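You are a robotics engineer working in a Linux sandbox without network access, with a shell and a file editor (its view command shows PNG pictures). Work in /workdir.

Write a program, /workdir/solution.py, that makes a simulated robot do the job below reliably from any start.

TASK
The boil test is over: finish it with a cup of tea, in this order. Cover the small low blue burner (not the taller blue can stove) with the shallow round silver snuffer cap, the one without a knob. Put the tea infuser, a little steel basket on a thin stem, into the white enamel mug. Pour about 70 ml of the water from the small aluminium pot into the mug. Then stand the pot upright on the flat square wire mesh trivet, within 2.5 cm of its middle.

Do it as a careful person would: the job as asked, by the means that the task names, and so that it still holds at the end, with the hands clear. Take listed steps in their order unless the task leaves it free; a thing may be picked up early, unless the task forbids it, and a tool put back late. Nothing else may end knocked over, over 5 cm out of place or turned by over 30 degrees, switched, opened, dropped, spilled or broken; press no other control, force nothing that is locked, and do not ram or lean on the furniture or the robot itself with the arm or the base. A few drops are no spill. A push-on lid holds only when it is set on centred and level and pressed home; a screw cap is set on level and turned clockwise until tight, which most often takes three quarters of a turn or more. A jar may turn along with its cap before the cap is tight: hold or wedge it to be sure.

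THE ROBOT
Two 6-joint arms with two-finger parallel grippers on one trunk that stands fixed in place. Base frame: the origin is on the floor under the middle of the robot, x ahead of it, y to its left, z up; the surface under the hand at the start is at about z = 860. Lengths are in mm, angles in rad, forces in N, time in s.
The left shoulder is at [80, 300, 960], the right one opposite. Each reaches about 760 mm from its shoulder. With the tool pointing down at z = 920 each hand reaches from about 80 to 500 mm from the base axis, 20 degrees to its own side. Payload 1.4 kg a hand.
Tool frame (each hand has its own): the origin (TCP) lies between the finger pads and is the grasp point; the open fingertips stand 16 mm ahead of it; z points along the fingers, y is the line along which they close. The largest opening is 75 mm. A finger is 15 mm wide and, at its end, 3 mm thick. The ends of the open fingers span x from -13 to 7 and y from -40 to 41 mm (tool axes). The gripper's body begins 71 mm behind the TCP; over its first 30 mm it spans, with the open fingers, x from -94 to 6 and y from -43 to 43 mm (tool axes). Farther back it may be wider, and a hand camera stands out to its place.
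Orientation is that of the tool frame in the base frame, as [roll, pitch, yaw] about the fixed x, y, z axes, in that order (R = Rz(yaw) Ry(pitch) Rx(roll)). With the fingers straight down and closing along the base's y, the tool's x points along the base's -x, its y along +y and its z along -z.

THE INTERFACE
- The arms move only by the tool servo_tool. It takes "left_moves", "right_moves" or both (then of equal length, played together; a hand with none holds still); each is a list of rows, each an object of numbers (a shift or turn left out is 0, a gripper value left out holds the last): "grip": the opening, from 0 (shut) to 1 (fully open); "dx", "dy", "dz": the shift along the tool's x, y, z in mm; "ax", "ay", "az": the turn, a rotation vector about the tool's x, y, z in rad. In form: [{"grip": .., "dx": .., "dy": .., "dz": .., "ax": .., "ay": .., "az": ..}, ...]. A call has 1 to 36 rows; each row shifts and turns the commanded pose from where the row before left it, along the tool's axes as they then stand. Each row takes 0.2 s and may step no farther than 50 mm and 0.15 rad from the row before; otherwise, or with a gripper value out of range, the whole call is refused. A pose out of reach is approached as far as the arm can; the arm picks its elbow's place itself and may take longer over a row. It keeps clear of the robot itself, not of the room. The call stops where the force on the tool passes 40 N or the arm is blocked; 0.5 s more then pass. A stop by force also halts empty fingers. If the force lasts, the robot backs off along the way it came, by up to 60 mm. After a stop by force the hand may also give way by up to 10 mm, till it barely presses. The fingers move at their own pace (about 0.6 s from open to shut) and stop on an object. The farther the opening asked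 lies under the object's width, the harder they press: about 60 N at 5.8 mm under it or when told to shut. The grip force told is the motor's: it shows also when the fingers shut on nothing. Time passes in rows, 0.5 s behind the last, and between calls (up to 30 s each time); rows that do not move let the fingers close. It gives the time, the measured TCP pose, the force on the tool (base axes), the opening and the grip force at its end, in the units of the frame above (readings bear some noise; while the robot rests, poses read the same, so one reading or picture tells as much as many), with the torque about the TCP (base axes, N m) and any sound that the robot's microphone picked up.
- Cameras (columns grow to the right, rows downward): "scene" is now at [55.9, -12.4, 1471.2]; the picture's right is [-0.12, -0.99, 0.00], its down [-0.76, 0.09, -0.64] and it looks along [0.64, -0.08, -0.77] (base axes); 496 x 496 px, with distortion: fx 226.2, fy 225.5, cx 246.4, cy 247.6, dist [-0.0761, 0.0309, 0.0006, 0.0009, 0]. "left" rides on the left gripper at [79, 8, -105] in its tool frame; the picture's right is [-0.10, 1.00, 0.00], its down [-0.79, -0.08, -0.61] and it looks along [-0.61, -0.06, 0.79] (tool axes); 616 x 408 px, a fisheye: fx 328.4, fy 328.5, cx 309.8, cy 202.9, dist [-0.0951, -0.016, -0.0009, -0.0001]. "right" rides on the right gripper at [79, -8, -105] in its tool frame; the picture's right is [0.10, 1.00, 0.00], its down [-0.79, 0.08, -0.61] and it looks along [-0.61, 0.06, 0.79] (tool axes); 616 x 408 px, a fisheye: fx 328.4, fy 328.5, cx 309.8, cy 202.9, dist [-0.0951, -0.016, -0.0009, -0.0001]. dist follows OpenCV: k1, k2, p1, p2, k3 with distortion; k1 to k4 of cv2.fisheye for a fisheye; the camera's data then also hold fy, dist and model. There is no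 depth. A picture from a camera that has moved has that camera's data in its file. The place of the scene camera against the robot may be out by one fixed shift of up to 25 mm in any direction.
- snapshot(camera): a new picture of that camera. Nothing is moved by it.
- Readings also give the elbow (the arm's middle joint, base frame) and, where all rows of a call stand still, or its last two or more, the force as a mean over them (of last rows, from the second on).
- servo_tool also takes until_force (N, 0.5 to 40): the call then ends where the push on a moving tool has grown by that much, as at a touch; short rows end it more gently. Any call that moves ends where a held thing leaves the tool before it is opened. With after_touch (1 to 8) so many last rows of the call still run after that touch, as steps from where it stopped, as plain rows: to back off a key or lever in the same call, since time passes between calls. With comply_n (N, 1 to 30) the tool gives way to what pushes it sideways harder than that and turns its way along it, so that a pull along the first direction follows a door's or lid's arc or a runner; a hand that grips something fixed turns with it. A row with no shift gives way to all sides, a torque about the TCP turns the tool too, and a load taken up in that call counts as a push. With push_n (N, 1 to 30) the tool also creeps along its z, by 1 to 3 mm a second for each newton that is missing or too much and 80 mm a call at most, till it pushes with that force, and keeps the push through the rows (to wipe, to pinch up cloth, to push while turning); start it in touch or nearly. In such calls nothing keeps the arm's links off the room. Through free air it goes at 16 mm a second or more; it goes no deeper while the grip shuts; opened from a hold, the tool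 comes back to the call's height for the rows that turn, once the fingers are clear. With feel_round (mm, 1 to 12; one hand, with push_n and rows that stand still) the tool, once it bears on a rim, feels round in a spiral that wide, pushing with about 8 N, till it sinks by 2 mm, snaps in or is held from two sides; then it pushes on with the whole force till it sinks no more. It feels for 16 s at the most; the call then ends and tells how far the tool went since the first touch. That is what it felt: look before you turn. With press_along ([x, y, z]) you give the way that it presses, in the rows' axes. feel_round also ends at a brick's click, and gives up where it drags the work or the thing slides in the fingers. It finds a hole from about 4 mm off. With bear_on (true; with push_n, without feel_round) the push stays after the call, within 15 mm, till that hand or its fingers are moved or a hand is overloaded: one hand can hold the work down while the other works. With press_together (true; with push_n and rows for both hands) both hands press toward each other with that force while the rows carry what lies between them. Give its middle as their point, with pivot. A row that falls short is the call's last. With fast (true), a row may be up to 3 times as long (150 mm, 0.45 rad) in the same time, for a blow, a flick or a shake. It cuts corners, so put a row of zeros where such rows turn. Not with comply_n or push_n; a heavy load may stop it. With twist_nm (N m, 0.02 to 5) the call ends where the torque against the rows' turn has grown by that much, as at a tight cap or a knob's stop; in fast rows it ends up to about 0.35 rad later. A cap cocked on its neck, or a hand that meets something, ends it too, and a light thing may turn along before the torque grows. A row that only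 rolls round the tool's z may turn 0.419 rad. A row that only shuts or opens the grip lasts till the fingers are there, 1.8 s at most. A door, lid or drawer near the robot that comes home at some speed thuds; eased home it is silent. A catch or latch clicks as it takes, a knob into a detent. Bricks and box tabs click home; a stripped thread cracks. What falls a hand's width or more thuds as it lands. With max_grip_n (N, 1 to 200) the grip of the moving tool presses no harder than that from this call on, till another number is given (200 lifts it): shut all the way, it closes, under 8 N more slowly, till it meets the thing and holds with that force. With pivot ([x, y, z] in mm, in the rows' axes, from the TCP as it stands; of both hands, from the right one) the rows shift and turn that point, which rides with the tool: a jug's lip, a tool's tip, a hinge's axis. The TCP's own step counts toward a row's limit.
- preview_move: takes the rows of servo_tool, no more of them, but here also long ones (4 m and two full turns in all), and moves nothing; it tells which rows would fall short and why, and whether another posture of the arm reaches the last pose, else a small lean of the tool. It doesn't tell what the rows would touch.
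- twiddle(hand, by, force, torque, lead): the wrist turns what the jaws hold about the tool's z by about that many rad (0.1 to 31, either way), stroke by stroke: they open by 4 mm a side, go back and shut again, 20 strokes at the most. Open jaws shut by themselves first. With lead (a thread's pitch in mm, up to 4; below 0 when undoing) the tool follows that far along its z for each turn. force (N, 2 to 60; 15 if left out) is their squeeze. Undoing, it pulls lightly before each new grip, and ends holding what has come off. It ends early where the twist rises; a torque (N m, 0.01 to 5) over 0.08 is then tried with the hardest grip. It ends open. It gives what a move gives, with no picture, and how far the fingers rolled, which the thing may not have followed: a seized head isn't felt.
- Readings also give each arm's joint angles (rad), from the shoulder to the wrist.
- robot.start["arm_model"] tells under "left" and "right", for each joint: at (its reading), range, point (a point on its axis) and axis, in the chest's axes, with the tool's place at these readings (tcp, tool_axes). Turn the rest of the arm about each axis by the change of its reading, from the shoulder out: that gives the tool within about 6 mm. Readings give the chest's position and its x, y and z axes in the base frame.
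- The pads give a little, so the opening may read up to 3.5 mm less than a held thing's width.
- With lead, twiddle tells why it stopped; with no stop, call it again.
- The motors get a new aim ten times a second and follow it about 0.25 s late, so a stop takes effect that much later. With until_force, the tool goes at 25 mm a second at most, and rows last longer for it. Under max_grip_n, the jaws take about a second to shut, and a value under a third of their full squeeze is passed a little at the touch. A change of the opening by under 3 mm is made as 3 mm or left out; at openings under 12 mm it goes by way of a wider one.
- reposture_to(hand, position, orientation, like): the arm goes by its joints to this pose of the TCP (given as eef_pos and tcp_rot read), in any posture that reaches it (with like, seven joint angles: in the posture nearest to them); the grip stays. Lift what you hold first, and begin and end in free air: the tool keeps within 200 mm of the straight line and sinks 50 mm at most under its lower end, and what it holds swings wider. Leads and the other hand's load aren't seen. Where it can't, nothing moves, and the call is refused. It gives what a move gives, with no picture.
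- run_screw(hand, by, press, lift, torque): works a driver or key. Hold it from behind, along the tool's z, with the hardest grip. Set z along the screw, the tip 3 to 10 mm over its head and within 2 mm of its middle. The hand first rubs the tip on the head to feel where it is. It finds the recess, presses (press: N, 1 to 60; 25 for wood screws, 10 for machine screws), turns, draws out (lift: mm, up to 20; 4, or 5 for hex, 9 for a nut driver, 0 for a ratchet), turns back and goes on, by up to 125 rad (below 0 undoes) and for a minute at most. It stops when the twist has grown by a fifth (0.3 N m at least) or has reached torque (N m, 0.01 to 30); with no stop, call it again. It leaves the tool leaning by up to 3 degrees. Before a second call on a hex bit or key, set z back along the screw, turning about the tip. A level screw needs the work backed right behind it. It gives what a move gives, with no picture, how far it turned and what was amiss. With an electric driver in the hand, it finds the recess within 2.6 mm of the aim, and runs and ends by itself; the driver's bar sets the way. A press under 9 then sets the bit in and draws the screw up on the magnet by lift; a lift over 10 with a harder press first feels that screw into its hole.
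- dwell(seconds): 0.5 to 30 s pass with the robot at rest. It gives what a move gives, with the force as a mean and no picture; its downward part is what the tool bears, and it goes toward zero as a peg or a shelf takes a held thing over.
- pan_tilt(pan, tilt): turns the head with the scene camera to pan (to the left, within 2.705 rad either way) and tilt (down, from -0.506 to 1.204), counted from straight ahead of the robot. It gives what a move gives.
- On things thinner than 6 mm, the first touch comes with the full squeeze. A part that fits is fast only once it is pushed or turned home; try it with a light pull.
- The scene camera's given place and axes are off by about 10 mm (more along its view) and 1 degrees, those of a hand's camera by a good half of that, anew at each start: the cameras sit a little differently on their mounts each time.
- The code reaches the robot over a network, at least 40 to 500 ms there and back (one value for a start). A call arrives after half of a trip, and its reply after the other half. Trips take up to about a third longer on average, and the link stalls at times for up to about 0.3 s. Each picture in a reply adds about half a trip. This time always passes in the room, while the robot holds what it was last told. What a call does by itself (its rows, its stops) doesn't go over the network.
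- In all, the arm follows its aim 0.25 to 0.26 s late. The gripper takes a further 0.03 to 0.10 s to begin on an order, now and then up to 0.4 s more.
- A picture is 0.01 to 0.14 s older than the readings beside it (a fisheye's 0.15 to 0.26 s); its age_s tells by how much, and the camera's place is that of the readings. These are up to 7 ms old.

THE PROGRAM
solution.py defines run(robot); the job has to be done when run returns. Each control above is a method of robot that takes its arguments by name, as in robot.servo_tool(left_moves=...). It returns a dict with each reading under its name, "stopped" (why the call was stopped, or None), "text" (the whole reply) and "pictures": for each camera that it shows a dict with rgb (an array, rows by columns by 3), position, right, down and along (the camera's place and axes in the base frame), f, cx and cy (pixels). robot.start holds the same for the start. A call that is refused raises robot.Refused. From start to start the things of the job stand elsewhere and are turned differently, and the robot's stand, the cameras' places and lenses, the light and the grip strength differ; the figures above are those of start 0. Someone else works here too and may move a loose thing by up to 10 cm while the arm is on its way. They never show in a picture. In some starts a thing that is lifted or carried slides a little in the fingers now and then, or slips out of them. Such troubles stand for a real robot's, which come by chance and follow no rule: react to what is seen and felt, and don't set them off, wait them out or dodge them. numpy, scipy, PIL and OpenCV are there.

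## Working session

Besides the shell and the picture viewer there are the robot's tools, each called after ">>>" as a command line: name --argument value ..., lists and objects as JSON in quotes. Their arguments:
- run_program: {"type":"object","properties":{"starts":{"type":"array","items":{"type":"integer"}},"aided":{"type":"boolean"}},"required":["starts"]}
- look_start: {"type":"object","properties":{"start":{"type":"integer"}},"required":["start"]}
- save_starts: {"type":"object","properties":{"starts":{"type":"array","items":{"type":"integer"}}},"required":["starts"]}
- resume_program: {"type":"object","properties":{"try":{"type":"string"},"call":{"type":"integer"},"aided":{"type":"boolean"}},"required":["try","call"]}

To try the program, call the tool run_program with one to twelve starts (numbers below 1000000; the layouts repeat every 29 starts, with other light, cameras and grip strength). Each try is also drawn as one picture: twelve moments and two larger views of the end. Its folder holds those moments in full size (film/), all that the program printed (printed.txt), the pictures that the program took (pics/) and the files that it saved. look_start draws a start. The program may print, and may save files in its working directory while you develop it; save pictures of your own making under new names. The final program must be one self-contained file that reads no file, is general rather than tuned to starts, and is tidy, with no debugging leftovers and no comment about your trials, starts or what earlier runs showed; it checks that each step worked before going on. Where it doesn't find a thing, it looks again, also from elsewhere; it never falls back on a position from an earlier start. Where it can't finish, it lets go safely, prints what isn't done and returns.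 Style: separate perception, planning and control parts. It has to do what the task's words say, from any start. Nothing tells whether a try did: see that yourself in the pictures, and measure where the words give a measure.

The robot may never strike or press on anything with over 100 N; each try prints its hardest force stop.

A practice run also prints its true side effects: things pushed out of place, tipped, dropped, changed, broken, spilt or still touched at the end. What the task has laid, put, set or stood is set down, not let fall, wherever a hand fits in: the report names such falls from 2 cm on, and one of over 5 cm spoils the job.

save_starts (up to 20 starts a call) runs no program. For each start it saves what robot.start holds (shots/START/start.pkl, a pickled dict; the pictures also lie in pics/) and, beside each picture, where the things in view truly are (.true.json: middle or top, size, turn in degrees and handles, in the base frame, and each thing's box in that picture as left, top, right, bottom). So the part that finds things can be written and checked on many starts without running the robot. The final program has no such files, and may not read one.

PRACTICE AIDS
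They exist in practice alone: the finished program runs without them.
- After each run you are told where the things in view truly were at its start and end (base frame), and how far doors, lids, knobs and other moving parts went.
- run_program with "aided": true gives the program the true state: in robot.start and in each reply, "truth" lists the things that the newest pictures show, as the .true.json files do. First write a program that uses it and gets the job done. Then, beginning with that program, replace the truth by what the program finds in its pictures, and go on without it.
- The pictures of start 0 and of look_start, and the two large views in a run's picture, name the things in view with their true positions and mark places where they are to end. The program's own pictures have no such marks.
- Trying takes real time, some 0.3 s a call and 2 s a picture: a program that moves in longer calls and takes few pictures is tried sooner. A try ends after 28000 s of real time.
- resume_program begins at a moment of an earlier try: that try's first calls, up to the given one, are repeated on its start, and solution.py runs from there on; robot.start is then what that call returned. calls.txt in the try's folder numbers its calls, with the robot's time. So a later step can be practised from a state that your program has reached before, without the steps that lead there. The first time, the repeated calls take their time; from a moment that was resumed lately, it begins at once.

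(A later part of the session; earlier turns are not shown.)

```bash
cd /workdir/dev; cat src/4_kin.py src/5_plan.py
```

```text
# ======================================================================================
# Planning: the arm
# ======================================================================================

TOOL_DOWN = np.diag([-1.0, 1.0, -1.0])


def tool_axes(yaw, lean, roll=0.0):
    """Fingers down, then leaned toward the heading yaw; without roll they close along a level line."""
    return turn(UP * yaw) @ turn([0, -lean, 0]) @ TOOL_DOWN @ turn(UP * roll)


class Kinematics:
    """One arm: a turret, three parallel joints and a two-joint wrist."""

    JOINTS = [0, 1, 3, 4, 5, 6]
    LINK_WEIGHTS = np.array([0, 14, 10, 4.5, 4, 7])
    # Joint offsets, sag per N m, backlash, turn of the camera's mount, shift of the arm's foot.
    ERROR_SPREADS = np.r_[DEG * np.array([2, 1.2, 2, 2, 2, 2, 0.15, 0.3, 0.6, 1] + [0.12] * 6 + [0.5] * 3), 1, 1, 2]

    def __init__(self, model, chest):
        self.at, self.range, self.axis = (np.array(model[k])[self.JOINTS] for k in ("at", "range", "axis"))
        self.point = p = np.array(model["point"])[self.JOINTS] + chest
        self.tool = Pose(np.array(model["tcp"]) + chest, turn(turn_vector(np.transpose(model["tool_axes"]))))
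        wrist = p[4] + self.axis[4] * np.dot(p[5] - p[4], self.axis[4])
        self.wrist = self.tool.inverse().apply(wrist)
        self.base = np.array([p[0][0], p[0][1], p[1][2]])
        self.offset, self.upper, self.fore, self.link = np.linalg.norm(np.diff([self.base, *p[1:4], wrist], axis=0), axis=1)
        self.kink = self.at[2] - np.arccos(unit(p[2] - p[1]) @ unit(p[3] - p[2]))
        self.sign = np.sign(self.axis[0][2])

    def chain(self, q):
        """The joints' points and axes, and the tool's pose."""
        points, axes = np.vstack([self.point, self.tool.pos]), np.vstack([self.axis, self.tool.R.T])
        for i in range(6):
            T = turn(axes[i] * (q[i] - self.at[i]))
            points[i + 1:] = (points[i + 1:] - points[i]) @ T.T + points[i]
            axes[i + 1:] = axes[i + 1:] @ T.T
        return points[:6], axes[:6], Pose(points[6], axes[6:].T)

    def forward(self, q):
        return self.chain(q)[2]

    def inverse(self, tool):
        """The joint angles for a pose, and how much reach is then left."""
        w = tool.apply(self.wrist) - self.base
        yaw = bearing(w)
        M = turn(-yaw * UP) @ tool.R @ TOOL_DOWN
        pitch, side, roll = np.arctan2(M[0, 2], M[2, 2]), -np.arcsin(M[1, 2]), np.arctan2(M[1, 0], M[1, 1])
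        out = np.hypot(w[0], w[1]) - self.offset + self.link * np.sin(pitch)
        up = w[2] + self.link * np.cos(pitch)
        span = np.hypot(out, up)
        bend = np.arccos(np.clip((span ** 2 - self.upper ** 2 - self.fore ** 2) / (2 * self.upper * self.fore), -1, 1))
        shoulder = np.arctan2(out, up) - np.arctan2(self.fore * np.sin(bend), self.upper + self.fore * np.cos(bend))
        elbow, s = bend + self.kink, self.sign
        q = np.array([s * yaw, shoulder, elbow, np.pi + pitch - shoulder - elbow, np.pi / 2 - s * side, -s * roll])
        return q, self.upper + self.fore - span

    def error_basis(self, q, slack, point):
        """How each unknown of the arm's error shifts and turns a point of the hand."""
        points, axes, tool = self.chain(q)
        middles = (points + np.vstack([points[1:], tool.pos])) / 2
        moments = [np.cross(middles[i:] - points[i], -UP).T @ self.LINK_WEIGHTS[i:] @ axes[i] / 1000 for i in range(6)]
        joints = np.vstack([np.cross(axes, point - points).T, axes.T])
        mount = np.vstack([np.cross(tool.R.T, point - tool.pos).T, tool.R])
        return np.hstack([joints, (joints * moments)[:, 1:5], joints * slack, mount, np.eye(6)[:, :3]])


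class ArmModel:
    """An arm's kinematics together with what the bench map knows of its errors."""

    SPARE_REACH = 4.0

    def __init__(self, side, kinematics, bench):
        self.side, self.kin, self.bench = side, kinematics, bench
        self.mount = None

    def error(self, q, point, slack=0.0):
        return self.bench.error(self.side, self.kin.error_basis(q, slack, point))

    def as_read(self, tool, slack=0.0):
        """What the arm reads when its tool truly has this pose."""
        read = tool
        for _ in range(2):
            read = tool + -self.error(self.kin.inverse(read)[0], read.pos, slack)
        return read

    def reaches(self, tool, spare=SPARE_REACH):
        def leeway(pose):
            q, left = self.kin.inverse(pose)
            low, high = self.kin.range.T
            return min(left - spare, 150 * np.minimum(q - low, high - q).min() - min(spare, 7))

        rough = leeway(tool)
        return (rough if abs(rough) > 30 else leeway(self.as_read(tool))) > 0

    def outward(self, place):
        return bearing(place - self.kin.base)

    def easy_pose(self, place, lean=0.0, swing=0.0, roll=0.0):
        """A pose at this place that leans no more than asked for, or than it must."""
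        for needed in np.arange(lean, 80 * DEG, 2 * DEG):
            tool = Pose(np.asarray(place, float), tool_axes(self.outward(place) + swing, needed, roll))
            if self.reaches(tool):
                return tool
        return None


# ======================================================================================
# Planning: grasps, paths and the pour
# ======================================================================================

@dataclass(frozen=True)
class Load:
    """A thing in the hand, with its pose in tool axes."""

    shape: Shape
    pose: Pose

    def tool_for(self, thing):
        return thing @ self.pose.inverse()


@dataclass(frozen=True)
class Margin:
    room: float   # from the things round about
    reach: float  # left to the arm, which gets unsteady when it is stretched out


MARGINS = [Margin(*pair) for pair in [(24, 24), (13, 24), (24, 14), (13, 14), (13, 7), (6, 14), (6, 7)]]
LEAST_MARGIN = Margin(3, ArmModel.SPARE_REACH)


@lru_cache(maxsize=None)
def hand_balls(gap):
    """Balls (x, y, z, radius) in tool axes that cover the fingers, the gripper, the wrist and the camera."""
    finger = np.array([[1, 2, 11, 6], [-2, 3, 0, 8], [-6, 4, -16, 13], [-4, 8, -38, 14], [-28, 5, -36, 14], [-4, 12, -62, 16]])
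    body = [[x, y, -88, 25] for x in (-15, -45, -72) for y in (-25, 25)] + [[-44, 0, z, 40] for z in (-130, -170)]
    camera = [[83, -7, -112, 14], [83, 7, -112, 14], [68, 0, -135, 12], [50, 0, -150, 12], [25, 0, -160, 12]]
    return np.vstack([(finger + [0, gap / 2, 0, 0]) * [1, side, 1, 1] for side in (-1, 1)] + [body, camera])


@lru_cache(maxsize=None)
def thing_balls(shape):
    """Balls in the thing's own axes that cover its wall and its handle."""
    wall = [[*(heading(angle) * (radius - 2) + UP * height), 2]
            for radius, low, high in shape.body
            for height in np.linspace(low + 2, high - 2, int((high - low) / 8) + 1)
            for angle in np.linspace(0, 2 * np.pi, int(radius * 0.8), endpoint=False)]
    return np.array(wall + [[radius, 0, height, 5] for radius, height in shape.handle])


def posts(shape, pose):
    """Upright cylinders (x, y, top, radius) that cover a thing."""
    tipped = np.sqrt(max(1 - pose.z[2] ** 2, 0))
    body = [[*(pose.apply(UP * height) + UP * radius * tipped), radius]
            for radius, low, high in shape.body for height in np.linspace(high, low, 1 + int(tipped * (high - low) / 6))]
    return body + [[*pose.apply([radius, 0, height + 3]), 9] for radius, height in shape.handle[1:6:2]]


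class Planner:
    """Chooses poses and paths that an arm reaches and that keep clear of the things on the bench."""

    TRAVEL_Z = BENCH_Z + 125
    AMPLE_ROOM, FAIR_ROOM, SCANT_ROOM = 24, 13, 5
    SWINGS = np.arange(-70, 71, 5) * DEG
    APPROACH = 42.0
    LENS = np.array([79.0, 0.0, -105.0])

    def __init__(self, model, things, ignore=()):
        self.model, self.things = model, things
        self.posts = np.array([post for shape, pose in things.items() if shape not in ignore for post in posts(shape, pose)]
                              + [[0, 0, 0, 0]])

    def ignoring(self, *shapes):
        return Planner(self.model, self.things, shapes)

    @staticmethod
    def balls(tool, load=None, hand=True):
        parts = [(tool, hand_balls(OPENING))] if hand else []
        if load:
            parts.append((tool @ load.pose, thing_balls(load.shape)))
        return np.vstack([pose.apply(balls[:, :3]) for pose, balls in parts]), np.hstack([balls[:, 3] for _, balls in parts])

    def beside_posts(self, centres):
        return np.maximum(apart(centres[:, None], self.posts[:, :3]) - self.posts[:, 3], 0)

    def room(self, tool, load=None):
        """The clearance of the hand and its load from the things; the camera needs less from the flat bench."""
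        centres, radii = self.balls(tool, load)
        gaps = np.hypot(self.beside_posts(centres), np.maximum(centres[:, 2:] - self.posts[:, 2], 0)).min(1) - radii
        return min(gaps.min(), 2.5 * (tool.apply(self.LENS)[2] - 14 - SHEET_Z))

    def lift_for_room(self, tool, load, room):
        centres, radii = self.balls(tool, load)
        overlap = (radii[:, None] + room) ** 2 - self.beside_posts(centres) ** 2
        return np.where(overlap > 0, self.posts[:, 2] + np.sqrt(np.abs(overlap)) - centres[:, 2:], 0).max()

    def lowest(self, tool, load=None):
        centres, radii = self.balls(tool, load)
        return (centres[:, 2] - radii).min()

    def drawn_in(self, tool):
        """The pose, or the nearest one toward or away from the shoulder that is within reach."""
        outward = heading(self.model.outward(tool.pos))
        for back in sorted(np.arange(-60, 200, 4), key=abs):
            if self.model.reaches(tool.shifted(-back * outward)):
                return tool.shifted(-back * outward)
        return None

    def way_up(self, tool, load=None, height=TRAVEL_Z):
        """Poses from this one upward, as far as the arm gets, till all of the hand and its load is at a height."""
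        rise = height - self.lowest(tool, load)
        way = [tool]
        for step in np.linspace(0, rise, int(np.ceil(max(rise, 0) / 20)) + 1)[1:]:
            way.append(self.drawn_in(tool.shifted(UP * step)) or way[-1])
        return way

    def clear(self, way, load, room):
        """Whether the straight stretches between the poses are within reach and have so much room."""
        for start, end in zip(way, way[1:]):
            step = end - start
            count = int(np.linalg.norm(step[:3]) / 15 + np.linalg.norm(step[3:]) / 0.1) + 1
            for tool in (start + step * part for part in np.arange(1, count + 1) / count):
                if self.room(tool, load) < room or not self.model.reaches(tool):
                    return False
        return True

    def route(self, start, end, load):
        """A way to carry a load without tipping it: up no higher than is needed, across, and down."""
        at_ends = min(self.room(start, load) - 1, self.room(end, load) - 1, self.SCANT_ROOM)
        for height in self.TRAVEL_Z + np.array([-75, -45, -20, 0, 20]):
            up, down = self.way_up(start, load, height), self.way_up(end, load, height)[::-1]
            across = [up[-1], down[0]]
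            room = min([self.AMPLE_ROOM] + [self.room(tool, load) - 1 for tool in across])
            if room > self.SCANT_ROOM and self.clear(across, load, room) and self.clear(up + down, load, at_ends):
                return (up + down)[1:]
        return None

    def high_route(self, start, end, load):
        return self.way_up(start, load)[1:] + self.way_up(end, load)[::-1]

    def swing(self, start, end):
        """A way for the empty hand over the top of all the things; it goes by the joints, which keeps it within reach."""
        up, down, kin = self.way_up(start), self.way_up(end)[::-1], self.model.kin
        between = np.linspace(kin.inverse(up[-1])[0], kin.inverse(down[0])[0], 7)[1:-1]
        return up[1:] + [self.way_up(self.drawn_in(pose) or pose)[-1] for pose in map(kin.forward, between)] + down

    def viewpoint(self, place, radius, swing=0.0, roll=0.0):
        """A pose from which the camera sees a place from close by and from above; a rolled hand looks down more steeply."""
        yaw = self.model.outward(place) + swing
        choices = product(np.arange(170, 450, 20), np.arange(30, 55, 3) * DEG)
        for distance, elevation in sorted(choices, key=lambda choice: choice[0] - 8 * choice[1] / DEG):
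            size = np.arctan(radius / distance)
            spot = unit(np.array([-np.tan(6 * DEG + size + 0.07 * abs(roll)), np.tan(36 * DEG - size) * -np.sin(roll), 1]))
            ahead, aside, up = tool_axes(0, 0, roll) @ spot
            out = np.sqrt(np.cos(elevation) ** 2 - aside ** 2)
            axes = tool_axes(yaw - np.arctan2(aside, out), np.arctan2(out, np.sin(elevation)) - np.arctan2(ahead, -up), roll)
            tool = Pose(place - axes @ (distance * spot + self.model.mount.pos), axes)
            if self.model.reaches(tool) and self.lowest(tool) > BENCH_Z + 65 and self.room(tool) > self.AMPLE_ROOM:
                return tool
        return None

    def backed_off(self, tool):
        return self.drawn_in(tool.shifted(-self.APPROACH * tool.z))

    def approachable(self, tool, margin):
        """Whether the empty hand can come down to a pose and leave it again."""
        if not self.model.reaches(tool, margin.reach) or self.room(tool) < margin.room:
            return False
        back = self.backed_off(tool)
        return back is not None and all(self.room(pose) >= margin.room for pose in self.way_up(back))

    def lookout(self, start, tool, load, target):
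        """A pose on the way to this one, above and behind it, from which the hand's camera sees the target's top past the load."""
        def slopes(points):
            x, _, z = (points - self.model.mount.pos).T
            return x / np.maximum(z, 1)

        top = self.things[target].pos + UP * target.height + heading(np.arange(12) * 30 * DEG) * target.radius
        hidden = -0.5 if load.shape is INFUSER else slopes(load.pose.apply(thing_balls(load.shape)[:, :3])).max()
        choices = []
        for lift, back in product(np.arange(0, 121, 20), np.arange(0, 201, 20)):
            pose = tool.shifted(UP * lift - np.cross(tool.R[:, 1], UP) * back)
            if self.room(pose, load) > self.FAIR_ROOM - 5 * (lift + back == 0) and self.model.reaches(pose):
                seen = slopes(pose.inverse().apply(top))
                choices.append((((seen > hidden + 0.02) & (seen < -0.06)).mean() - (lift + back) / 600, pose))
        return next((pose for _, pose in sorted(choices, key=lambda choice: -choice[0])[:12]
                     if self.route(start, pose, load) and self.route(pose, tool, load)), tool)

    def grasps(self, shape, holds):
        """All ways to take a thing across its diameter, each with its cost."""
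        thing, style = self.things[shape], GRASP_STYLES[shape]
        outward = self.model.outward(thing.pos)
        for swing, lean, (pad, height, extra) in product(self.SWINGS, np.arange(*style.leans, 2) * DEG, holds):
            axes = tool_axes(outward + swing, lean)
            cost = extra + abs(lean / DEG - style.best_lean) + 0.25 * abs(swing) / DEG
            if shape.handle and height < shape.handle[0][1] + 12:
                off_handle = np.arccos(min(abs(axes[:, 1] @ thing.R[:, 0]), 1)) / DEG
                if off_handle < 33:
                    continue
                cost += max(48 - off_handle, 0)
            yield cost, Pose(thing.apply(UP * height) - axes @ pad, axes)

    def over(self, load, foot, margin):
        """The tool's poses from which the load can be lowered to stand at a place, the best first."""
        stood = load.tool_for(Pose(np.zeros(3), np.eye(3)))
        facing_out = self.model.outward(foot) - bearing(np.cross(stood.R[:, 1], UP))
        planner = self.ignoring(load.shape, *(shape for shape, pose in self.things.items() if apart(pose.pos, foot) < 25))
        for swing in sorted(self.SWINGS, key=abs):
            tool = Pose(foot, turn(UP * (facing_out + swing))) @ stood
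            above = tool.shifted(UP * GRASP_STYLES[load.shape].descent)
            if self.model.reaches(above, margin.reach) and planner.approachable(tool, margin):
                yield above

    def first_with_route(self, start, goals, load):
        return next((goal for goal in islice(goals, 6) if self.route(start, goal, load)), None)

    def free_places(self, shape):
        """Places nearer to the robot where the thing could stand for a while, the handiest first."""
        here = self.things[shape].pos
        feet = lattice(np.arange(400, max(here[0] - 50, 520), 20), np.arange(-160, 161, 20), [BENCH_Z])
        others = self.ignoring(shape).beside_posts(feet).min(1)
        room = np.minimum(others, apart(feet, self.things[TRIVET].pos) - 25) - shape.radius
        cost = (0.2 * np.abs(feet[:, 1]) if shape is INFUSER else 0.5 * apart(feet, here)) - np.minimum(others, 110)
        return [feet[i] for i in cost.argsort() if room[i] > 30 and apart(feet[i], here) > 45]

    def pours(self, load, last_tilt):
        """The pours that the arm can do with the pot held so, the best first."""
        mug, infuser = self.things[MUG].pos, self.things[INFUSER].apply(UP * 100)
        stood = load.tool_for(Pose(np.zeros(3), np.eye(3)))
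        hand_yaw, outward = bearing(np.cross(stood.R[:, 1], UP)), self.model.outward(mug)
        choices = []
        for swing, aside in product(self.SWINGS[::2], np.arange(-55, 56, 11) * DEG):
            pour = Pour(self, load, turn(UP * (outward + swing - hand_yaw)), heading(outward + swing + aside))
            off_handle = abs(wrap(hand_yaw + aside)) / DEG
            off_stream = min(apart(infuser, mug + pour.way * along) for along in (-25, -10, 5, 20))
            cost = (np.interp(off_handle, [25, 60], [100, 0]) + np.interp(off_stream, [5, 16], [50, 0])
                    + 0.2 * abs(swing) / DEG + 0.2 * abs(abs(aside) / DEG - 35))
            choices.append((cost, pour))
        for _, pour in sorted(choices, key=lambda choice: choice[0]):
            if all(self.model.reaches(pour.tool(tilt)) for tilt in np.linspace(last_tilt + 3 * DEG, 0, 6)):
                yield pour


@dataclass(frozen=True)
class Pour:
    """The pot tips toward a level direction, about its lip, low over the mug."""

    planner: Planner
    load: Load
    upright: np.ndarray
    way: np.ndarray

    STEP = 2.9 * DEG

    def tool(self, tilt, ahead=16.0):
        """The tool's pose at a tilt, with the lip so far past the mug's middle."""
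        tipping = turn(np.cross(UP, self.way) * tilt)
        lip = self.planner.things[MUG].pos + UP * MUG.height + self.way * ahead
        pot = Pose(lip - tipping @ (self.way * Water.LIP[0] + UP * Water.LIP[1]), tipping @ self.upright)
        tool = self.load.tool_for(pot)
        return tool.shifted(UP * self.planner.lift_for_room(tool, self.load, 10))

    def stroke(self, first, last):
        """A pose for each row. A slow stream would cling to the wall, so the pot tips briskly, and sharply back to drip off."""
        tilts = np.linspace(first, last, int(np.clip((last - first) / self.STEP + 1.5, 3, 27)))[1:]
        forth = [(tilt, np.interp(tilt / DEG, [55, 77], [16, 20])) for tilt in tilts]
        back = [(max(last - by * DEG, 0), ahead) for by, ahead in [(12, 25), (25, 40), (37, 44)] + [(45, 38)] * 6]
        return [self.tool(*where) for where in forth + back]


@dataclass(frozen=True)
class GraspStyle:
    leans: tuple      # range of the hand's lean, in degrees
    best_lean: float
    force: float
    gaps: tuple       # range of the opening when the thing is held
    descent: float    # how far it comes straight down to its goal
    holds: list       # each a point of the pads, the height on the thing's axis that it goes to, and a cost
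    far_holds: list   # more of them, which reach farther but serve only to bring the thing closer


GRASP_STYLES = {
    CAP: GraspStyle((20, 60), 38, 20, (56, 68), 28, [([-1, 0, 7], 14.5, 0), ([-2, 0, 11], 14, 8)], [([0, 0, 12], 19, 20)]),
    INFUSER: GraspStyle((14, 58), 28, 25, (4, 14), 88, [([-1, 0, 6], 95, 0)], []),
    POT: GraspStyle((36, 76), 46, 60, (56, 69), 20, [([-1, 0, 3], 43, 0), ([-2, 0, 7], 45, 8)], [([0, 0, 11], 59, 25)]),
}


def choose_grasp(planners, shape, goals, far=False):
    """The planner and pose of the roomiest and cheapest grasp with which the thing can be taken to one of its goals."""
    holds = GRASP_STYLES[shape].holds + GRASP_STYLES[shape].far_holds * far
    choices = [(cost, planner, tool) for planner in (one.ignoring(shape) for one in planners)
               for cost, tool in planner.grasps(shape, holds) if planner.model.kin.inverse(tool)[1] > -25]
    useless = set()
    for margin, (cost, planner, tool) in product(MARGINS, sorted(choices, key=lambda choice: choice[0])):
        load = Load(shape, tool.inverse() @ planner.things[shape])
        hold = (margin, planner, *load.pose.pos.round(1))
        if hold not in useless and planner.approachable(tool, margin):
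            ends = list(islice(goals(planner, load, margin), 2))
            if not ends:
                useless.add(hold)
            elif planner.first_with_route(tool, ends, load):
                DEV.plan = (margin.room, margin.reach, round(cost))  #DEV
                return planner, tool
    return None
```

```bash
cd /workdir/dev; cat src/6_arm.py; cat src/devtools.py
```

```text
# ======================================================================================
# Control: one arm
# ======================================================================================

class Arm:
    """Moves one hand to true poses and takes its pictures."""

    BACKLASH = 0.12 * DEG
    MM_WORTH = np.array([1, 1, 1, 80, 80, 80])
    JIGGLE = np.outer([2, -2, 1.5, -1, 0], UP)

    def __init__(self, robot, model):
        self.robot, self.model, self.side, self.kin = robot, model, model.side, model.kin
        self.sign = 1 if self.side == "left" else -1
        self.q, self.slack, self.sag, self.load = self.kin.at, np.zeros(6), np.zeros(6), None
        self.note(robot.start)
        self.command = self.read

    def note(self, reply):
        def reading(name):
            return np.array(reply[f"{self.side}_{name}"], float)

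        self.read = Pose(reading("eef_pos"), Rotation.from_euler("xyz", reading("tcp_rot")).as_matrix())
        self.gap = float(reading("finger_gap"))
        self.stopped = reply["stopped"] or ("it fell short" if "out of reach" in reply["text"] else None)
        q = self.kin.inverse(self.read)[0]
        self.q, self.slack = q, np.clip(self.slack + (q - self.q) / self.BACKLASH, -1, 1)
        self.reply = reply  #DEV

    @property
    def pose(self):
        return self.read + self.model.error(self.q, self.read.pos, self.slack)

    def play(self, commands, grip=None, **options):
        """Sends a list of commanded poses, one for each 0.2 s."""
        for first in range(0, len(commands), 36):
            rows = []
            for command in commands[first:first + 36]:
                step = self.command.inverse() @ command
                rows.append(dict(zip(("dx", "dy", "dz", "ax", "ay", "az"), map(float, [*step.pos, *turn_vector(step.R)]))))
                self.command = command
            if grip is not None:
                rows[0]["grip"] = float(np.clip(grip / OPENING, 0, 1))
            self.note(self.robot.servo_tool(**{f"{self.side}_moves": rows}, **options))
            DEV.lag.append((self.side, [self.kin.inverse(c)[0] for c in commands[first:first + 36]], self.q, DEV.t, bool(self.load), DEV.calls, (self.command - self.read)[:3], self.read.pos))  #DEV
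            if self.stopped:
                print("  STOP", DEV.calls, self.side, self.pose.pos.round(1), self.reply["text"][:400])  #DEV
                self.command = self.read
                raise Setback(f"the {self.side} arm stopped: {self.stopped}")

    @staticmethod
    def stretch(start, end, speed):
        way = end - start
        rows = int(max(np.linalg.norm(way[:3]), 300 * np.linalg.norm(way[3:])) / (0.2 * speed)) + 1
        return [start + way * part for part in np.arange(1, rows + 1) / rows]

    def aim(self, pose):
        """The command that brings the tool to a true pose."""
        return self.model.as_read(pose, self.slack) + self.sag

    def follow(self, poses, speed=130.0):
        """Moves through true poses in straight lines; the speed is in mm/s."""
        self.sag[2] = max(self.sag[2], 0)
        commands = [self.command]
        for pose in poses:
            commands += self.stretch(commands[-1], self.aim(pose), speed)
        self.play(commands[1:])

    def correction(self, pose):
        """The part of the way to a pose that small turns of the joints can make up."""
        J = self.kin.error_basis(self.q, 0, self.read.pos)[:, :6] * self.MM_WORTH[:, None]
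        turns = np.linalg.solve(J.T @ J + 45 ** 2 * np.eye(6), J.T @ ((pose - self.pose) * self.MM_WORTH))
        return J @ turns / self.MM_WORTH

    def settle(self, pose, within=2.0, tries=9, speed=50.0):
        """Eases to a true pose and works off the joints' sag there; gives the distance that is left.

        Each move ends with a fading jiggle, which keeps the joints from sticking.
        """
        unsagged, step = self.model.as_read(pose, self.slack), np.zeros(6)
        for tried in range(tries):
            if tried:
                overshot = (self.correction(pose) * step)[:3].sum() < 0
                step = self.correction(pose) * (0.5 if overshot else 0.8)
                self.sag = np.clip(self.sag + step, -20 / self.MM_WORTH, 20 / self.MM_WORTH)
            goal = unsagged + self.sag
            self.play(self.stretch(self.command, goal, speed) + [goal.shifted(shift) for shift in self.JIGGLE])
            DEV.offs.append((pose - self.pose)[:3].round(1))  #DEV
            if np.linalg.norm(self.correction(pose) * self.MM_WORTH) < within:
                break
        print("   settle", *[o[2] for o in DEV.offs[:-1]], DEV.offs[-1], round(np.linalg.norm((pose - self.pose)[3:]) / DEG, 1), "sag", self.sag[2].round(1)); DEV.offs.clear()  #DEV
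        return np.linalg.norm(pose.pos - self.pose.pos)

    def grip(self, gap, force=None):
        self.play([self.command] * 2, grip=gap, **({"max_grip_n": force} if force else {}))

    def picture(self):
        self.play([self.command])
        return View(self.side, self.robot.snapshot(camera=self.side)["pictures"][self.side])

    def look(self):
        """A view with the fingers masked and the pose that the arm's model gives."""
        view = self.picture()
        view.pose = view.read = self.read @ self.model.mount
        view = view.without(*(view.project(self.read.apply(shape)) for shape in [PALM_OUTLINE, *finger_outlines(self.gap)]))
        view.error_basis = self.kin.error_basis(self.q, self.slack, view.read.pos)
        self.model.bench.expect(view)
        DEV.view(view, self)  #DEV
        return self.model.bench.balance(view)


import pickle, sys, time, os
np.set_printoptions(precision=2, suppress=True, linewidth=200)
class Dev:
    def __init__(s): s.views=[]; s.truth={}; s.tag=''; s.calls=0; s.t=0; s.tracks=[]; s.offs=[]; s.lag=[]; s.states={}; s.job=None
    def wrap(s, robot):
        class W:
            def __getattr__(w, k):
                f=getattr(robot,k)
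                if k in('start','Refused'): return f
                def call(**a):
                    if s.job: s.states[s.calls]=s.state()
                    r=f(**a); s.calls+=1; s.t=r.get('t',s.t)
                    for t in r.get('truth') or []: s.truth[t['name']]=t
                    for l in r['text'].split('\n'):
                        if 'sound' in l.lower() or 'heard' in l.lower(): print('  SOUND',l)
                    return r
                return call
        for t in robot.start.get('truth') or []: s.truth[t['name']]=t
        return W()
    N=dict(cap='silver snuffer cap',burner='small blue burner',infuser='steel tea infuser',mug='enamel mug',pot='aluminium pot',trivet='square mesh trivet')
    def at(s,n):
        t=s.truth[s.N[n]]; return np.array([*t['centre'][:2],t['foot_top_z'][0]],float)
    def say(s,n):
        t=s.truth.get(s.N[n]); return t and f"{n} {t['centre']} yaw {t['yaw']} tilt {t['tilt']} z {t['foot_top_z']}"
    def cmp(s,shape,pose):
        n=shape.name.split()[-1];t=s.truth.get(s.N[n])
        if not t: return ''
        c=np.array(t['centre'],float)-dict(mug=16,pot=5).get(n,0)*heading((t['yaw']+90*(n=='pot'))*DEG)
        return f"vs truth {(pose.apply(UP*shape.height/2)-c).round(1)} tilt {np.arccos(min(pose.z[2],1))/DEG:.1f}/{t['tilt']}"
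    def view(s, v, arm=None):
        v.tag=s.tag; v.truth={k:s.truth.get(n) for k,n in s.N.items()}; v.call=s.calls; v.t=s.t
        v.clear0=v.clear>0
        if arm: v.gap=arm.gap; v.mount=arm.model.mount; v.tool=arm.pose; v.load=arm.load and arm.load.shape.name; v.held=arm.load and arm.load.pose
        s.views.append(v)
    def state(s):
        H=s.job.hands;P=lambda p:p and (p.pos.tolist(),p.R.tolist())
        return dict(at={k.name:P(p) for k,p in H.world.at.items()},joined={a.name:b.name for a,b in H.world.joined.items()},side=H.arm.side,taken=P(H.taken_at),
          belief={k:b[0].tolist() for k,b in H.bench.belief.items()},wood={k:w.tolist() for k,w in H.bench.wood.items()},
          arms={k:(P(a.command),a.sag.tolist(),a.load and (a.load.shape.name,P(a.load.pose)),P(a.model.mount)) for k,a in H.arms.items()})
    def restore(s,robot,d):
        J=Job(robot);H=J.hands;P=lambda p:p and Pose(np.array(p[0]),np.array(p[1]));B={S.name:S for S in(CAP,BURNER,POT,MUG,INFUSER,TRIVET)}
        H.world.at.update({B[k]:P(p) for k,p in d['at'].items()});H.world.joined={B[a]:B[b] for a,b in d['joined'].items()};H.arm=H.arms[d['side']];H.taken_at=P(d['taken'])
        H.bench.belief={k:(np.array(b),np.zeros((len(b),)*2)) for k,b in d['belief'].items()};H.bench.wood={k:np.float32(w) for k,w in d['wood'].items()}
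        H.located_view=lambda: H.arm.look()
        for k,(c,sag,l,m) in d['arms'].items():
            a=H.arms[k];a.command=P(c);a.sag=np.array(sag);a.load=l and Load(B[l[0]],P(l[1]));a.model.mount=P(m)
        return J
    def dump(s):
        pickle.dump(s.states,open('states.pkl','wb'))
        P=lambda p:(p.pos,p.R)
        out=[{k:(P(x) if isinstance(x,Pose) else x) for k,x in vars(v).items() if k in('camera','focal','centre','dist','fisheye','pose','read','error_basis','tag','truth','call','t','gap','mount','tool','load','held')}|dict(rgb=cv2.imencode('.png',v.rgb.astype(np.uint8))[1],clear=np.packbits(v.clear0)) for v in s.views]
        pickle.dump(s.lag,open('lag.pkl','wb'));pickle.dump(out,open('views.pkl','wb'))
    def run(s, main, robot):
        out=sys.stdout
        with open('log.txt','w') as f:
            sys.stdout=f
            try: main(s.wrap(robot))
            except BaseException:
                import traceback; traceback.print_exc(file=f); print('CRASH',traceback.format_exc()[-600:],file=out)
            finally: sys.stdout=out; s.dump()
DEV=Dev()
```

```bash
cd /workdir/dev; cat src/7_job.py | head -c 29000
```

```text
# ======================================================================================
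# Control: looking, picking and placing
# ======================================================================================

class Hands:
    """The two arms at the bench; one works while the other waits at its side."""

    # Poses of the left hand (x, y, z, lean, swing, roll; angles in degrees); those of the right one are mirrored.
    PARK = (300, 430, 1060, 8, 0, 0)
    OVER_BARE_WOOD = [(400, 320, 1030, 0, 0, 0), (330, 240, 1030, 0, 30, 0), (300, 120, 1040, 0, 0, 0)]
    OVERVIEWS = [(350, 170, 1080, 2, 0, 0), (440, 20, 1030, 15, 20, -20)]
    FAR_VIEWS = [(590, 130, 1080, 30, -15, 15), (480, 250, 1140, 35, -20, 0), (560, 60, 1020, 35, 10, 10)]

    def __init__(self, robot):
        self.robot, self.world = robot, World()
        self.bench = BenchMap(dict(scene=np.r_[[14.0] * 3, [0.7 * DEG] * 3],
                                   left=Kinematics.ERROR_SPREADS, right=Kinematics.ERROR_SPREADS))
        chest = np.array(robot.start["chest position"])
        self.arms = {side: Arm(robot, ArmModel(side, Kinematics(robot.start["arm_model"][side], chest), self.bench))
                     for side in ("left", "right")}
        self.arm, self.taken_at = self.arms["left"], None

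    @property
    def planner(self):
        return Planner(self.arm.model, self.world.at, [self.arm.load.shape] if self.arm.load else [])

    def planners(self):
        return [Planner(arm.model, self.world.at) for arm in self.arms.values()]

    # ---- moving

    def travel(self, pose):
        self.arm.sag = np.zeros(6)
        self.arm.follow(self.planner.swing(self.arm.pose, pose))

    def go(self, station):
        x, y, z, lean, swing, roll = station
        sign = self.arm.sign
        self.travel(self.arm.model.easy_pose(np.array([x, y * sign, z]), lean * DEG, swing * sign * DEG, roll * sign * DEG))

    def use(self, side):
        if side != self.arm.side:
            self.go(self.PARK)
            self.arm = self.arms[side]

    def carry(self, pose):
        route = self.planner.route(self.arm.pose, pose, self.arm.load)
        if route is None:
            raise Setback(f"there is no clear way for the {self.arm.load.shape.name}")
        self.arm.follow(route, 80)
        self.check_grip()

    # ---- looking

    def prepare(self):
        """Learns where the cameras and hands truly are, and finds the things."""
        for side in self.arms:
            self.use(side)
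            self.arm.follow([self.arm.model.easy_pose(self.arm.pose.pos + UP * rise) for rise in range(20, 130, 20)], 80)
            found = []
            for station in self.OVER_BARE_WOOD:
                self.go(station)
                found.append(find_mount(self.arm.picture(), self.arm.read, self.arm.gap))
                print("mount", side, round(found[-1][0], 2), found[-1][1].pos)  #DEV
                if found[-1][0] > 0.85:
                    break
            self.arm.model.mount = max(found, key=lambda one: one[0])[1]
        self.use("left")
        self.bench.add(self.bench.balance(View("scene", self.robot.snapshot(camera="scene")["pictures"]["scene"])))
        DEV.view(self.bench.tops[0].view)  #DEV
        views = self.survey(self.OVERVIEWS + self.FAR_VIEWS)
        for side in self.arms: print("belief", side, (self.bench.belief[side][0][:19] / DEG).round(2))  #DEV
        for shape in (MUG, POT, BURNER, CAP, INFUSER, TRIVET):
            if not self.world.search(shape, views):
                self.search(shape)

    def located_view(self):
        view = self.arm.look()
        ok = self.bench.locate(view)  #DEV
        print(f" v{len(DEV.views) - 1}", self.arm.side, ok, *view.info)  #DEV
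        return view  #DEV
        self.bench.locate(view)
        return view

    def survey(self, stations):
        views = []
        for side, station in product(sorted(self.arms, key=self.arm.side.__ne__), stations):
            self.use(side)
            self.go(station)
            views.append(self.located_view())
        return views

    def search(self, shape):
        for stations in (self.OVERVIEWS, self.OVER_BARE_WOOD + self.FAR_VIEWS[1:]):
            if self.world.search(shape, self.survey(stations)):
                return
        raise Trouble(f"the {shape.name} isn't to be seen")

    def observe(self, view):
        """Brings the things' places up to date; gives those that the view shows."""
        held = self.arm.load and self.arm.load.shape
        seen = [shape for shape in self.world.loose() if shape is not held and self.world.track(shape, view)]
        print(f"  v{len(DEV.views) - 1}", " | ".join(DEV.tracks)); DEV.tracks.clear()  #DEV
        return seen

    def close_view(self, shape, swing=0.0, roll=0.0):
        """A view from above of the thing's place, by the nearer hand that can take one."""
        place = self.world.at[shape].apply(UP * shape.height / 2)
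        for planner in sorted(self.planners(), key=lambda one: apart(one.model.kin.base, place) - 120 * (one.model is self.arm.model)):
            pose = planner.viewpoint(place, np.hypot(shape.radius, shape.height / 2), swing, roll)
            if pose:
                self.use(planner.model.side)
                self.travel(pose)
                return self.located_view()
        raise Trouble(f"the {shape.name} is too far away")

    def inspect(self, shape):
        """Finds the thing anew from close by, and gives that view."""
        for _ in range(4):
            supposed = self.world.at[shape]
            view = self.close_view(shape)
            if shape not in self.observe(view):
                self.search(shape)
            elif apart(self.world.at[shape].pos, supposed.pos) < 15:
                self.world.doubtful.discard(shape)
                return view
        raise Trouble(f"the {shape.name} can't be made out")

    def glance(self):
        self.go(self.OVERVIEWS[0])
        self.observe(self.arm.look())

    # ---- handling

    def check_grip(self):
        low, high = GRASP_STYLES[self.arm.load.shape].gaps
        if not low < self.arm.gap < high:
            raise Setback(f"the {self.arm.load.shape.name} isn't in the hand")

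    def check_load(self):
        """Measures how the load sits in the fingers; gives the view."""
        arm, shape = self.arm, self.arm.load.shape
        view = arm.look()
        self.check_grip()
        supposed = arm.pose @ arm.load.pose
        fit, seen = shape.pinpoint(view.whole(), supposed, hinge=arm.pose.R[:, 1])
        print(f"  v{len(DEV.views) - 1} load {fit:.2f} gap {arm.gap}", ((seen - supposed).reshape(2, 3) @ arm.pose.R / [[1], [DEG]]).round(1).ravel()[:5], DEV.cmp(shape, seen))  #DEV
        if fit > World.SEEN:
            arm.load = Load(shape, arm.pose.inverse() @ seen)
        self.world.at[shape] = arm.pose @ arm.load.pose
        return view

    def confirm(self, target):
        """Measures the load and what is under it in one view."""
        view, supposed = self.check_load(), self.world.at[target]
        fit, seen = target.pinpoint(self.world.unhidden(view, target), supposed)
        print(f"  confirm {fit:.2f}", seen.pos - supposed.pos, DEV.cmp(target, seen))  #DEV
        if fit < World.SEEN or np.linalg.norm(seen.pos - supposed.pos) > 14:
            self.world.doubtful.add(target)
            raise Setback(f"the {target.name} isn't under the {self.arm.load.shape.name}")
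        return seen

    def pick(self, shape, planner, tool):
        self.use(planner.model.side)
        arm, supposed = self.arm, self.world.at[shape]
        print(f"pick {shape.name} c{DEV.calls} {arm.side} lean {np.arccos(-tool.z[2]) / DEG:.0f} swing {wrap(bearing(tool.z) - planner.model.outward(tool.pos)) / DEG:.0f}", DEV.plan)  #DEV
        ready = planner.backed_off(tool)
        self.travel(ready)
        arm.settle(ready, within=3)
        view = arm.look()
        fit, seen = shape.pinpoint(view, supposed)
        print(f"  v{len(DEV.views) - 1} ready {fit:.2f}", seen.pos - supposed.pos, DEV.cmp(shape, seen))  #DEV
        if fit < World.SEEN or np.linalg.norm(seen.pos - supposed.pos) > 11:
            self.observe(view)
            raise Setback(f"the {shape.name} isn't where it was")
        tool = tool.shifted(seen.pos - supposed.pos)
        arm.settle(tool.shifted(-22 * tool.z))
        arm.settle(tool)
        arm.grip(0, GRASP_STYLES[shape].force)
        print("  shut", arm.gap, (arm.pose - tool)[:3], "lag", (arm.command - arm.read)[:3], DEV.cmp(shape, seen))  #DEV
        held = arm.pose.inverse() @ seen
        arm.load, self.taken_at = Load(shape, Pose(held.pos * [1, 0, 1], held.R)), seen
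        self.check_grip()
        arm.settle(planner.drawn_in(tool.shifted(15 * UP)) or tool, within=4)
        self.check_load()

    def bring_to(self, target, pose_at_target):
        """Carries the load to a pose that depends on the target's place, following the target if it is moved."""
        for _ in range(4):
            supposed, pose = self.world.at[target], pose_at_target()
            for stop in (self.planner.lookout(self.arm.pose, pose, self.arm.load, target), pose):
                if np.linalg.norm(stop.pos - self.arm.pose.pos) > 5:
                    self.carry(stop)
                    self.arm.settle(stop, within=3)
                    view = self.check_load()
                    lost = target not in self.observe(view) and self.world.in_sight(target, view) > 0.7
                    if lost:
                        raise Setback(f"the {target.name} isn't where it was")
                    if apart(self.world.at[target].pos, supposed.pos) > 10:
                        break
            else:
                return
        raise Setback(f"the {target.name} doesn't stay in its place")

    def over(self, foot):
        planner, arm = self.planner, self.arm
        for margin in MARGINS + [LEAST_MARGIN]:
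            above = planner.first_with_route(arm.pose, planner.over(arm.load, foot, margin), arm.load)
            if above:
                return above
        raise Setback(f"the {arm.load.shape.name} can't be set down there as it is held")

    def lower(self, foot):
        """Lowers the load, as it is turned, till it stands at the place under it."""
        arm = self.arm
        tool = arm.load.tool_for(Pose(foot, turn(UP * bearing((arm.pose @ arm.load.pose).R[:, 0]))))
        descent = GRASP_STYLES[arm.load.shape].descent
        for height in (descent - 8, 10):
            if arm.settle(tool.shifted(UP * height), speed=40) > 6:
                raise Setback(f"something is under the {arm.load.shape.name}")
        arm.settle(tool.shifted(-UP), tries=4, speed=25)
        print("  down", (arm.pose - tool)[:3], "lag", (arm.command - arm.read)[:3])  #DEV

    def release(self, floor):
        arm = self.arm
        self.world.at[arm.load.shape] = (arm.pose @ arm.load.pose).levelled(floor)
        arm.load = None
        arm.follow([arm.pose])
        arm.grip(arm.gap + 15)
        arm.follow([self.planner.backed_off(arm.pose) or arm.pose], 50)
        arm.grip(OPENING)

    def put_down(self, foot):
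        self.carry(self.over(foot))
        self.check_load()
        self.lower(foot)
        self.release(foot[2])

    def level(self):
        """Turns a tipped load upright."""
        arm = self.arm
        axis = (arm.pose @ arm.load.pose).z
        if axis[2] < np.cos(15 * DEG):
            arm.follow([arm.pose + np.r_[18 * UP, unit(np.cross(axis, UP)) * np.arccos(axis[2])]], 110)

    def let_go(self):
        """Stands what the hand still holds back where it came from."""
        arm, load = self.arm, self.arm.load
        if load:
            self.world.doubtful.add(load.shape)
            arm.play([arm.command] * 3)
            if arm.gap > GRASP_STYLES[load.shape].gaps[0]:
                self.level()
                tool = load.tool_for(self.taken_at)
                if apart(arm.pose.pos, tool.pos) > 10:
                    arm.follow(self.planner.route(arm.pose, tool, load) or self.planner.high_route(arm.pose, tool, load), 60)
                arm.settle(tool, tries=3)
            self.release(load.shape.floor)
        elif arm.gap < OPENING - 3:
            arm.grip(OPENING)

    def shift(self, shape):
        """Stands a thing at a free place that is easy to reach."""
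        for foot in self.planner.free_places(shape)[:24:4]:
            choice = choose_grasp(self.planners(), shape, lambda planner, load, margin: planner.over(load, foot, margin), far=True)
            if choice:
                print("shift", shape.name, foot)  #DEV
                self.pick(shape, *choice)
                return self.put_down(foot)
        raise Trouble(f"the {shape.name} is out of reach")

    def take(self, shape, goals):
        """Picks a thing up so that it can be taken to a goal; where that can't be done, first makes it easier to get at."""
        for _ in range(3):
            self.inspect(shape)
            choice = choose_grasp(self.planners(), shape, goals)
            if choice:
                return self.pick(shape, *choice)
            in_the_way = shape is CAP and min(apart(self.world.at[INFUSER].pos, self.world.at[one].pos) for one in (CAP, BURNER)) < 190
            if in_the_way:
                self.inspect(INFUSER)
            self.shift(INFUSER if in_the_way else shape)
        raise Trouble(f"there is no way to take the {shape.name}")


# ======================================================================================
# Control: the job
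# ======================================================================================

class Job:
    """Each step does its work and then checks it; one that hasn't worked raises Setback and is begun again."""

    WANTED, TOO_LITTLE = 70.0, 56.0
    TRIES = 6
    CAP_SEAT, MUG_FLOOR = 8.0, 3.5

    def __init__(self, robot):
        self.hands = Hands(robot)
        self.world, self.at = self.hands.world, self.hands.world.at
        self.poured, self.before_pour = 0.0, None

    def attempt(self, step):
        for tries_left in reversed(range(self.TRIES)):
            try:
                self.hands.let_go()
                for shape in filter(self.world.doubtful.__contains__, self.world.loose()):
                    self.hands.inspect(shape)
                return step()
            except Setback as setback:
                print("SETBACK", DEV.calls, setback)  #DEV
                if not tries_left:
                    raise

    def snuff(self):
        def seat():
            return self.at[BURNER].pos + UP * self.CAP_SEAT

        hands = self.hands
        hands.take(CAP, lambda planner, load, margin: planner.over(load, seat(), margin))
        hands.bring_to(BURNER, lambda: hands.over(seat()))
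        burner = hands.confirm(BURNER)
        self.at[BURNER] = burner.levelled(BURNER.floor)
        hands.lower(burner.pos + UP * self.CAP_SEAT)
        hands.release(seat()[2])
        uncovered = self.world.track(BURNER, hands.inspect(CAP), sight=0)
        print("  END", self.at[CAP].pos - self.at[BURNER].pos, DEV.tracks.pop(), DEV.say("cap"), DEV.say("burner"))  #DEV
        if uncovered or apart(self.at[CAP].pos, self.at[BURNER].pos) > 20:
            raise Setback("the cap isn't on the burner")
        self.world.join(BURNER, CAP)

    def infuse(self):
        def seat():
            return self.at[MUG].pos + UP * self.MUG_FLOOR + out_of_stream

        hands = self.hands
        hands.glance()
        pouring = choose_grasp(hands.planners(), POT, self.can_serve(75 * DEG))
        out_of_stream = -14 * heading((pouring[0] if pouring else hands.arms["right"]).model.outward(self.at[MUG].pos))
        hands.take(INFUSER, lambda planner, load, margin: planner.over(load, seat(), margin))
        hands.bring_to(MUG, lambda: hands.over(seat()))
        hands.lower(seat())
        hands.release(seat()[2])
        view = hands.inspect(MUG)
        fit, seen = STEM.find([view], self.at[MUG].pos + UP * self.MUG_FLOOR, MUG.radius - INFUSER.radius)
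        print(f"  END {fit:.2f}", DEV.say("infuser"), DEV.say("mug"))  #DEV
        if fit < World.SEEN:
            raise Setback("the infuser isn't in the mug")
        self.at[INFUSER] = seen
        self.world.join(INFUSER, MUG)

    def trivet_top(self):
        return self.at[TRIVET].pos + UP * TRIVET.height

    def can_serve(self, tilt):
        """The goals for a pot that is first to be tipped so far over the mug."""
        def goals(planner, load, margin):
            ends = list(islice(planner.over(load, self.trivet_top(), margin), 2))
            return ends if ends and (not tilt or any(planner.pours(load, tilt))) else []
        return goals

    def measure_pot(self):
        """The volume in the pot, or None if no two views agree on it; also finds its handle, and the trivet."""
        views, volumes = [self.hands.inspect(POT)], []
        for roll, swing in product([90, -90], [0, 25, -25]):
            views.append(self.hands.close_view(POT, swing * DEG, roll * DEG))
            clarity, volume = Water.measure(views[-1], POT.pinpoint(views[-1], self.at[POT])[1])
            print(f"  water {clarity:.2f} {volume:.1f}", end="")  #DEV
            volumes += [volume] * int(clarity > 0.35)
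            agreeing = [volume for volume in volumes if abs(volume - np.median(volumes)) < 3]
            if len(volumes) > 2 and len(agreeing) > 1:
                break
        self.at[POT] = POT.with_handle(views, self.at[POT])
        print(" handle", round(bearing(self.at[POT].R[:, 0]) / DEG) - 120, DEV.say("pot"))  #DEV
        if apart(self.at[POT].pos, self.at[TRIVET].pos) < TRIVET.radius:
            self.world.track(TRIVET, views[0], sight=0)
            print("  END", DEV.tracks.pop(), self.at[POT].pos - self.at[TRIVET].pos, DEV.say("trivet"))  #DEV
        return np.mean(agreeing) if len(agreeing) > 1 else None

    def pour(self, volume, last_tilt):
        def best():
            plan = next(hands.planner.pours(arm.load, last_tilt), None)
            if plan is None:
                raise Setback("the pot can't be poured as it is held")
            return plan

        hands, arm = self.hands, self.hands.arm
        first_tilt = Water.tilt_keeping(volume, head=-3)
        hands.bring_to(MUG, lambda: best().tool(0))
        plan = best()
        print(f"pour c{DEV.calls} {first_tilt / DEG:.1f} {last_tilt / DEG:.1f} way {bearing(plan.way) / DEG:.0f} hand {bearing(plan.tool(0).z) / DEG:.0f}")  #DEV
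        DEV.way = plan.way  #DEV
        hands.carry(plan.tool(0))
        arm.follow([plan.tool(tilt) for tilt in np.linspace(0, first_tilt, 6)], 60)
        arm.settle(plan.tool(first_tilt))
        things = {**self.at, MUG: hands.confirm(MUG)}
        plan = Pour(Planner(arm.model, things, [POT]), arm.load, plan.upright, plan.way)
        arm.settle(plan.tool(first_tilt))
        self.before_pour = volume
        arm.play([arm.aim(tool) for tool in plan.stroke(first_tilt, last_tilt)], fast=True)
        hands.check_load()  #DEV
        hands.level()

    def serve(self):
        """Pours what is still missing and stands the pot on the trivet, till both are seen to be done."""
        hands = self.hands
        for _ in range(4):
            volume = self.measure_pot()
            if self.before_pour is not None:
                self.poured = self.WANTED if volume is None else self.poured + self.before_pour - volume
                print("  POURED", self.poured)  #DEV
                self.before_pour = None
            enough = self.poured > self.TOO_LITTLE
            if enough and apart(self.at[POT].pos, self.at[TRIVET].pos) < 16:
                DEV.tag = "after"; hands.travel(hands.planner.viewpoint(self.at[MUG].pos - DEV.way * 50, 90) or hands.arm.pose); hands.arm.look()  #DEV
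                return
            if not enough and volume is None:
                raise Setback("the water in the pot can't be made out")
            tilt = 0 if enough else Water.tilt_keeping(volume + self.poured - self.WANTED)
            hands.take(POT, self.can_serve(tilt))
            if tilt:
                self.pour(volume, tilt)
            hands.bring_to(TRIVET, lambda: hands.over(self.trivet_top()))
            hands.lower(self.trivet_top())
            hands.release(self.trivet_top()[2])
        raise Trouble(f"{self.poured:.0f} ml are poured")


def run(robot):
    job = Job(robot)
    DEV.job = job  #DEV
    steps = [("find the things", job.hands.prepare), ("cover the burner", job.snuff),
             ("put the infuser into the mug", job.infuse), ("pour the water and stand the pot on the trivet", job.serve)]
    try:
        while steps:
            DEV.tag = steps[0][0][:5]; print("==", steps[0][0], DEV.calls, DEV.t)  #DEV
            job.attempt(steps[0][1])
            steps.pop(0)
    except (Trouble, robot.Refused) as trouble:
        print(f"Not done: {'; '.join(name for name, _ in steps)} ({trouble})")
    try:
        job.hands.let_go()
        job.hands.go(Hands.PARK)
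    except (Trouble, robot.Refused) as trouble:
        print(f"Not done: take the hands clear ({trouble})")
_run = run  #DEV
def run(robot): DEV.run(_run, robot)  #DEV
```

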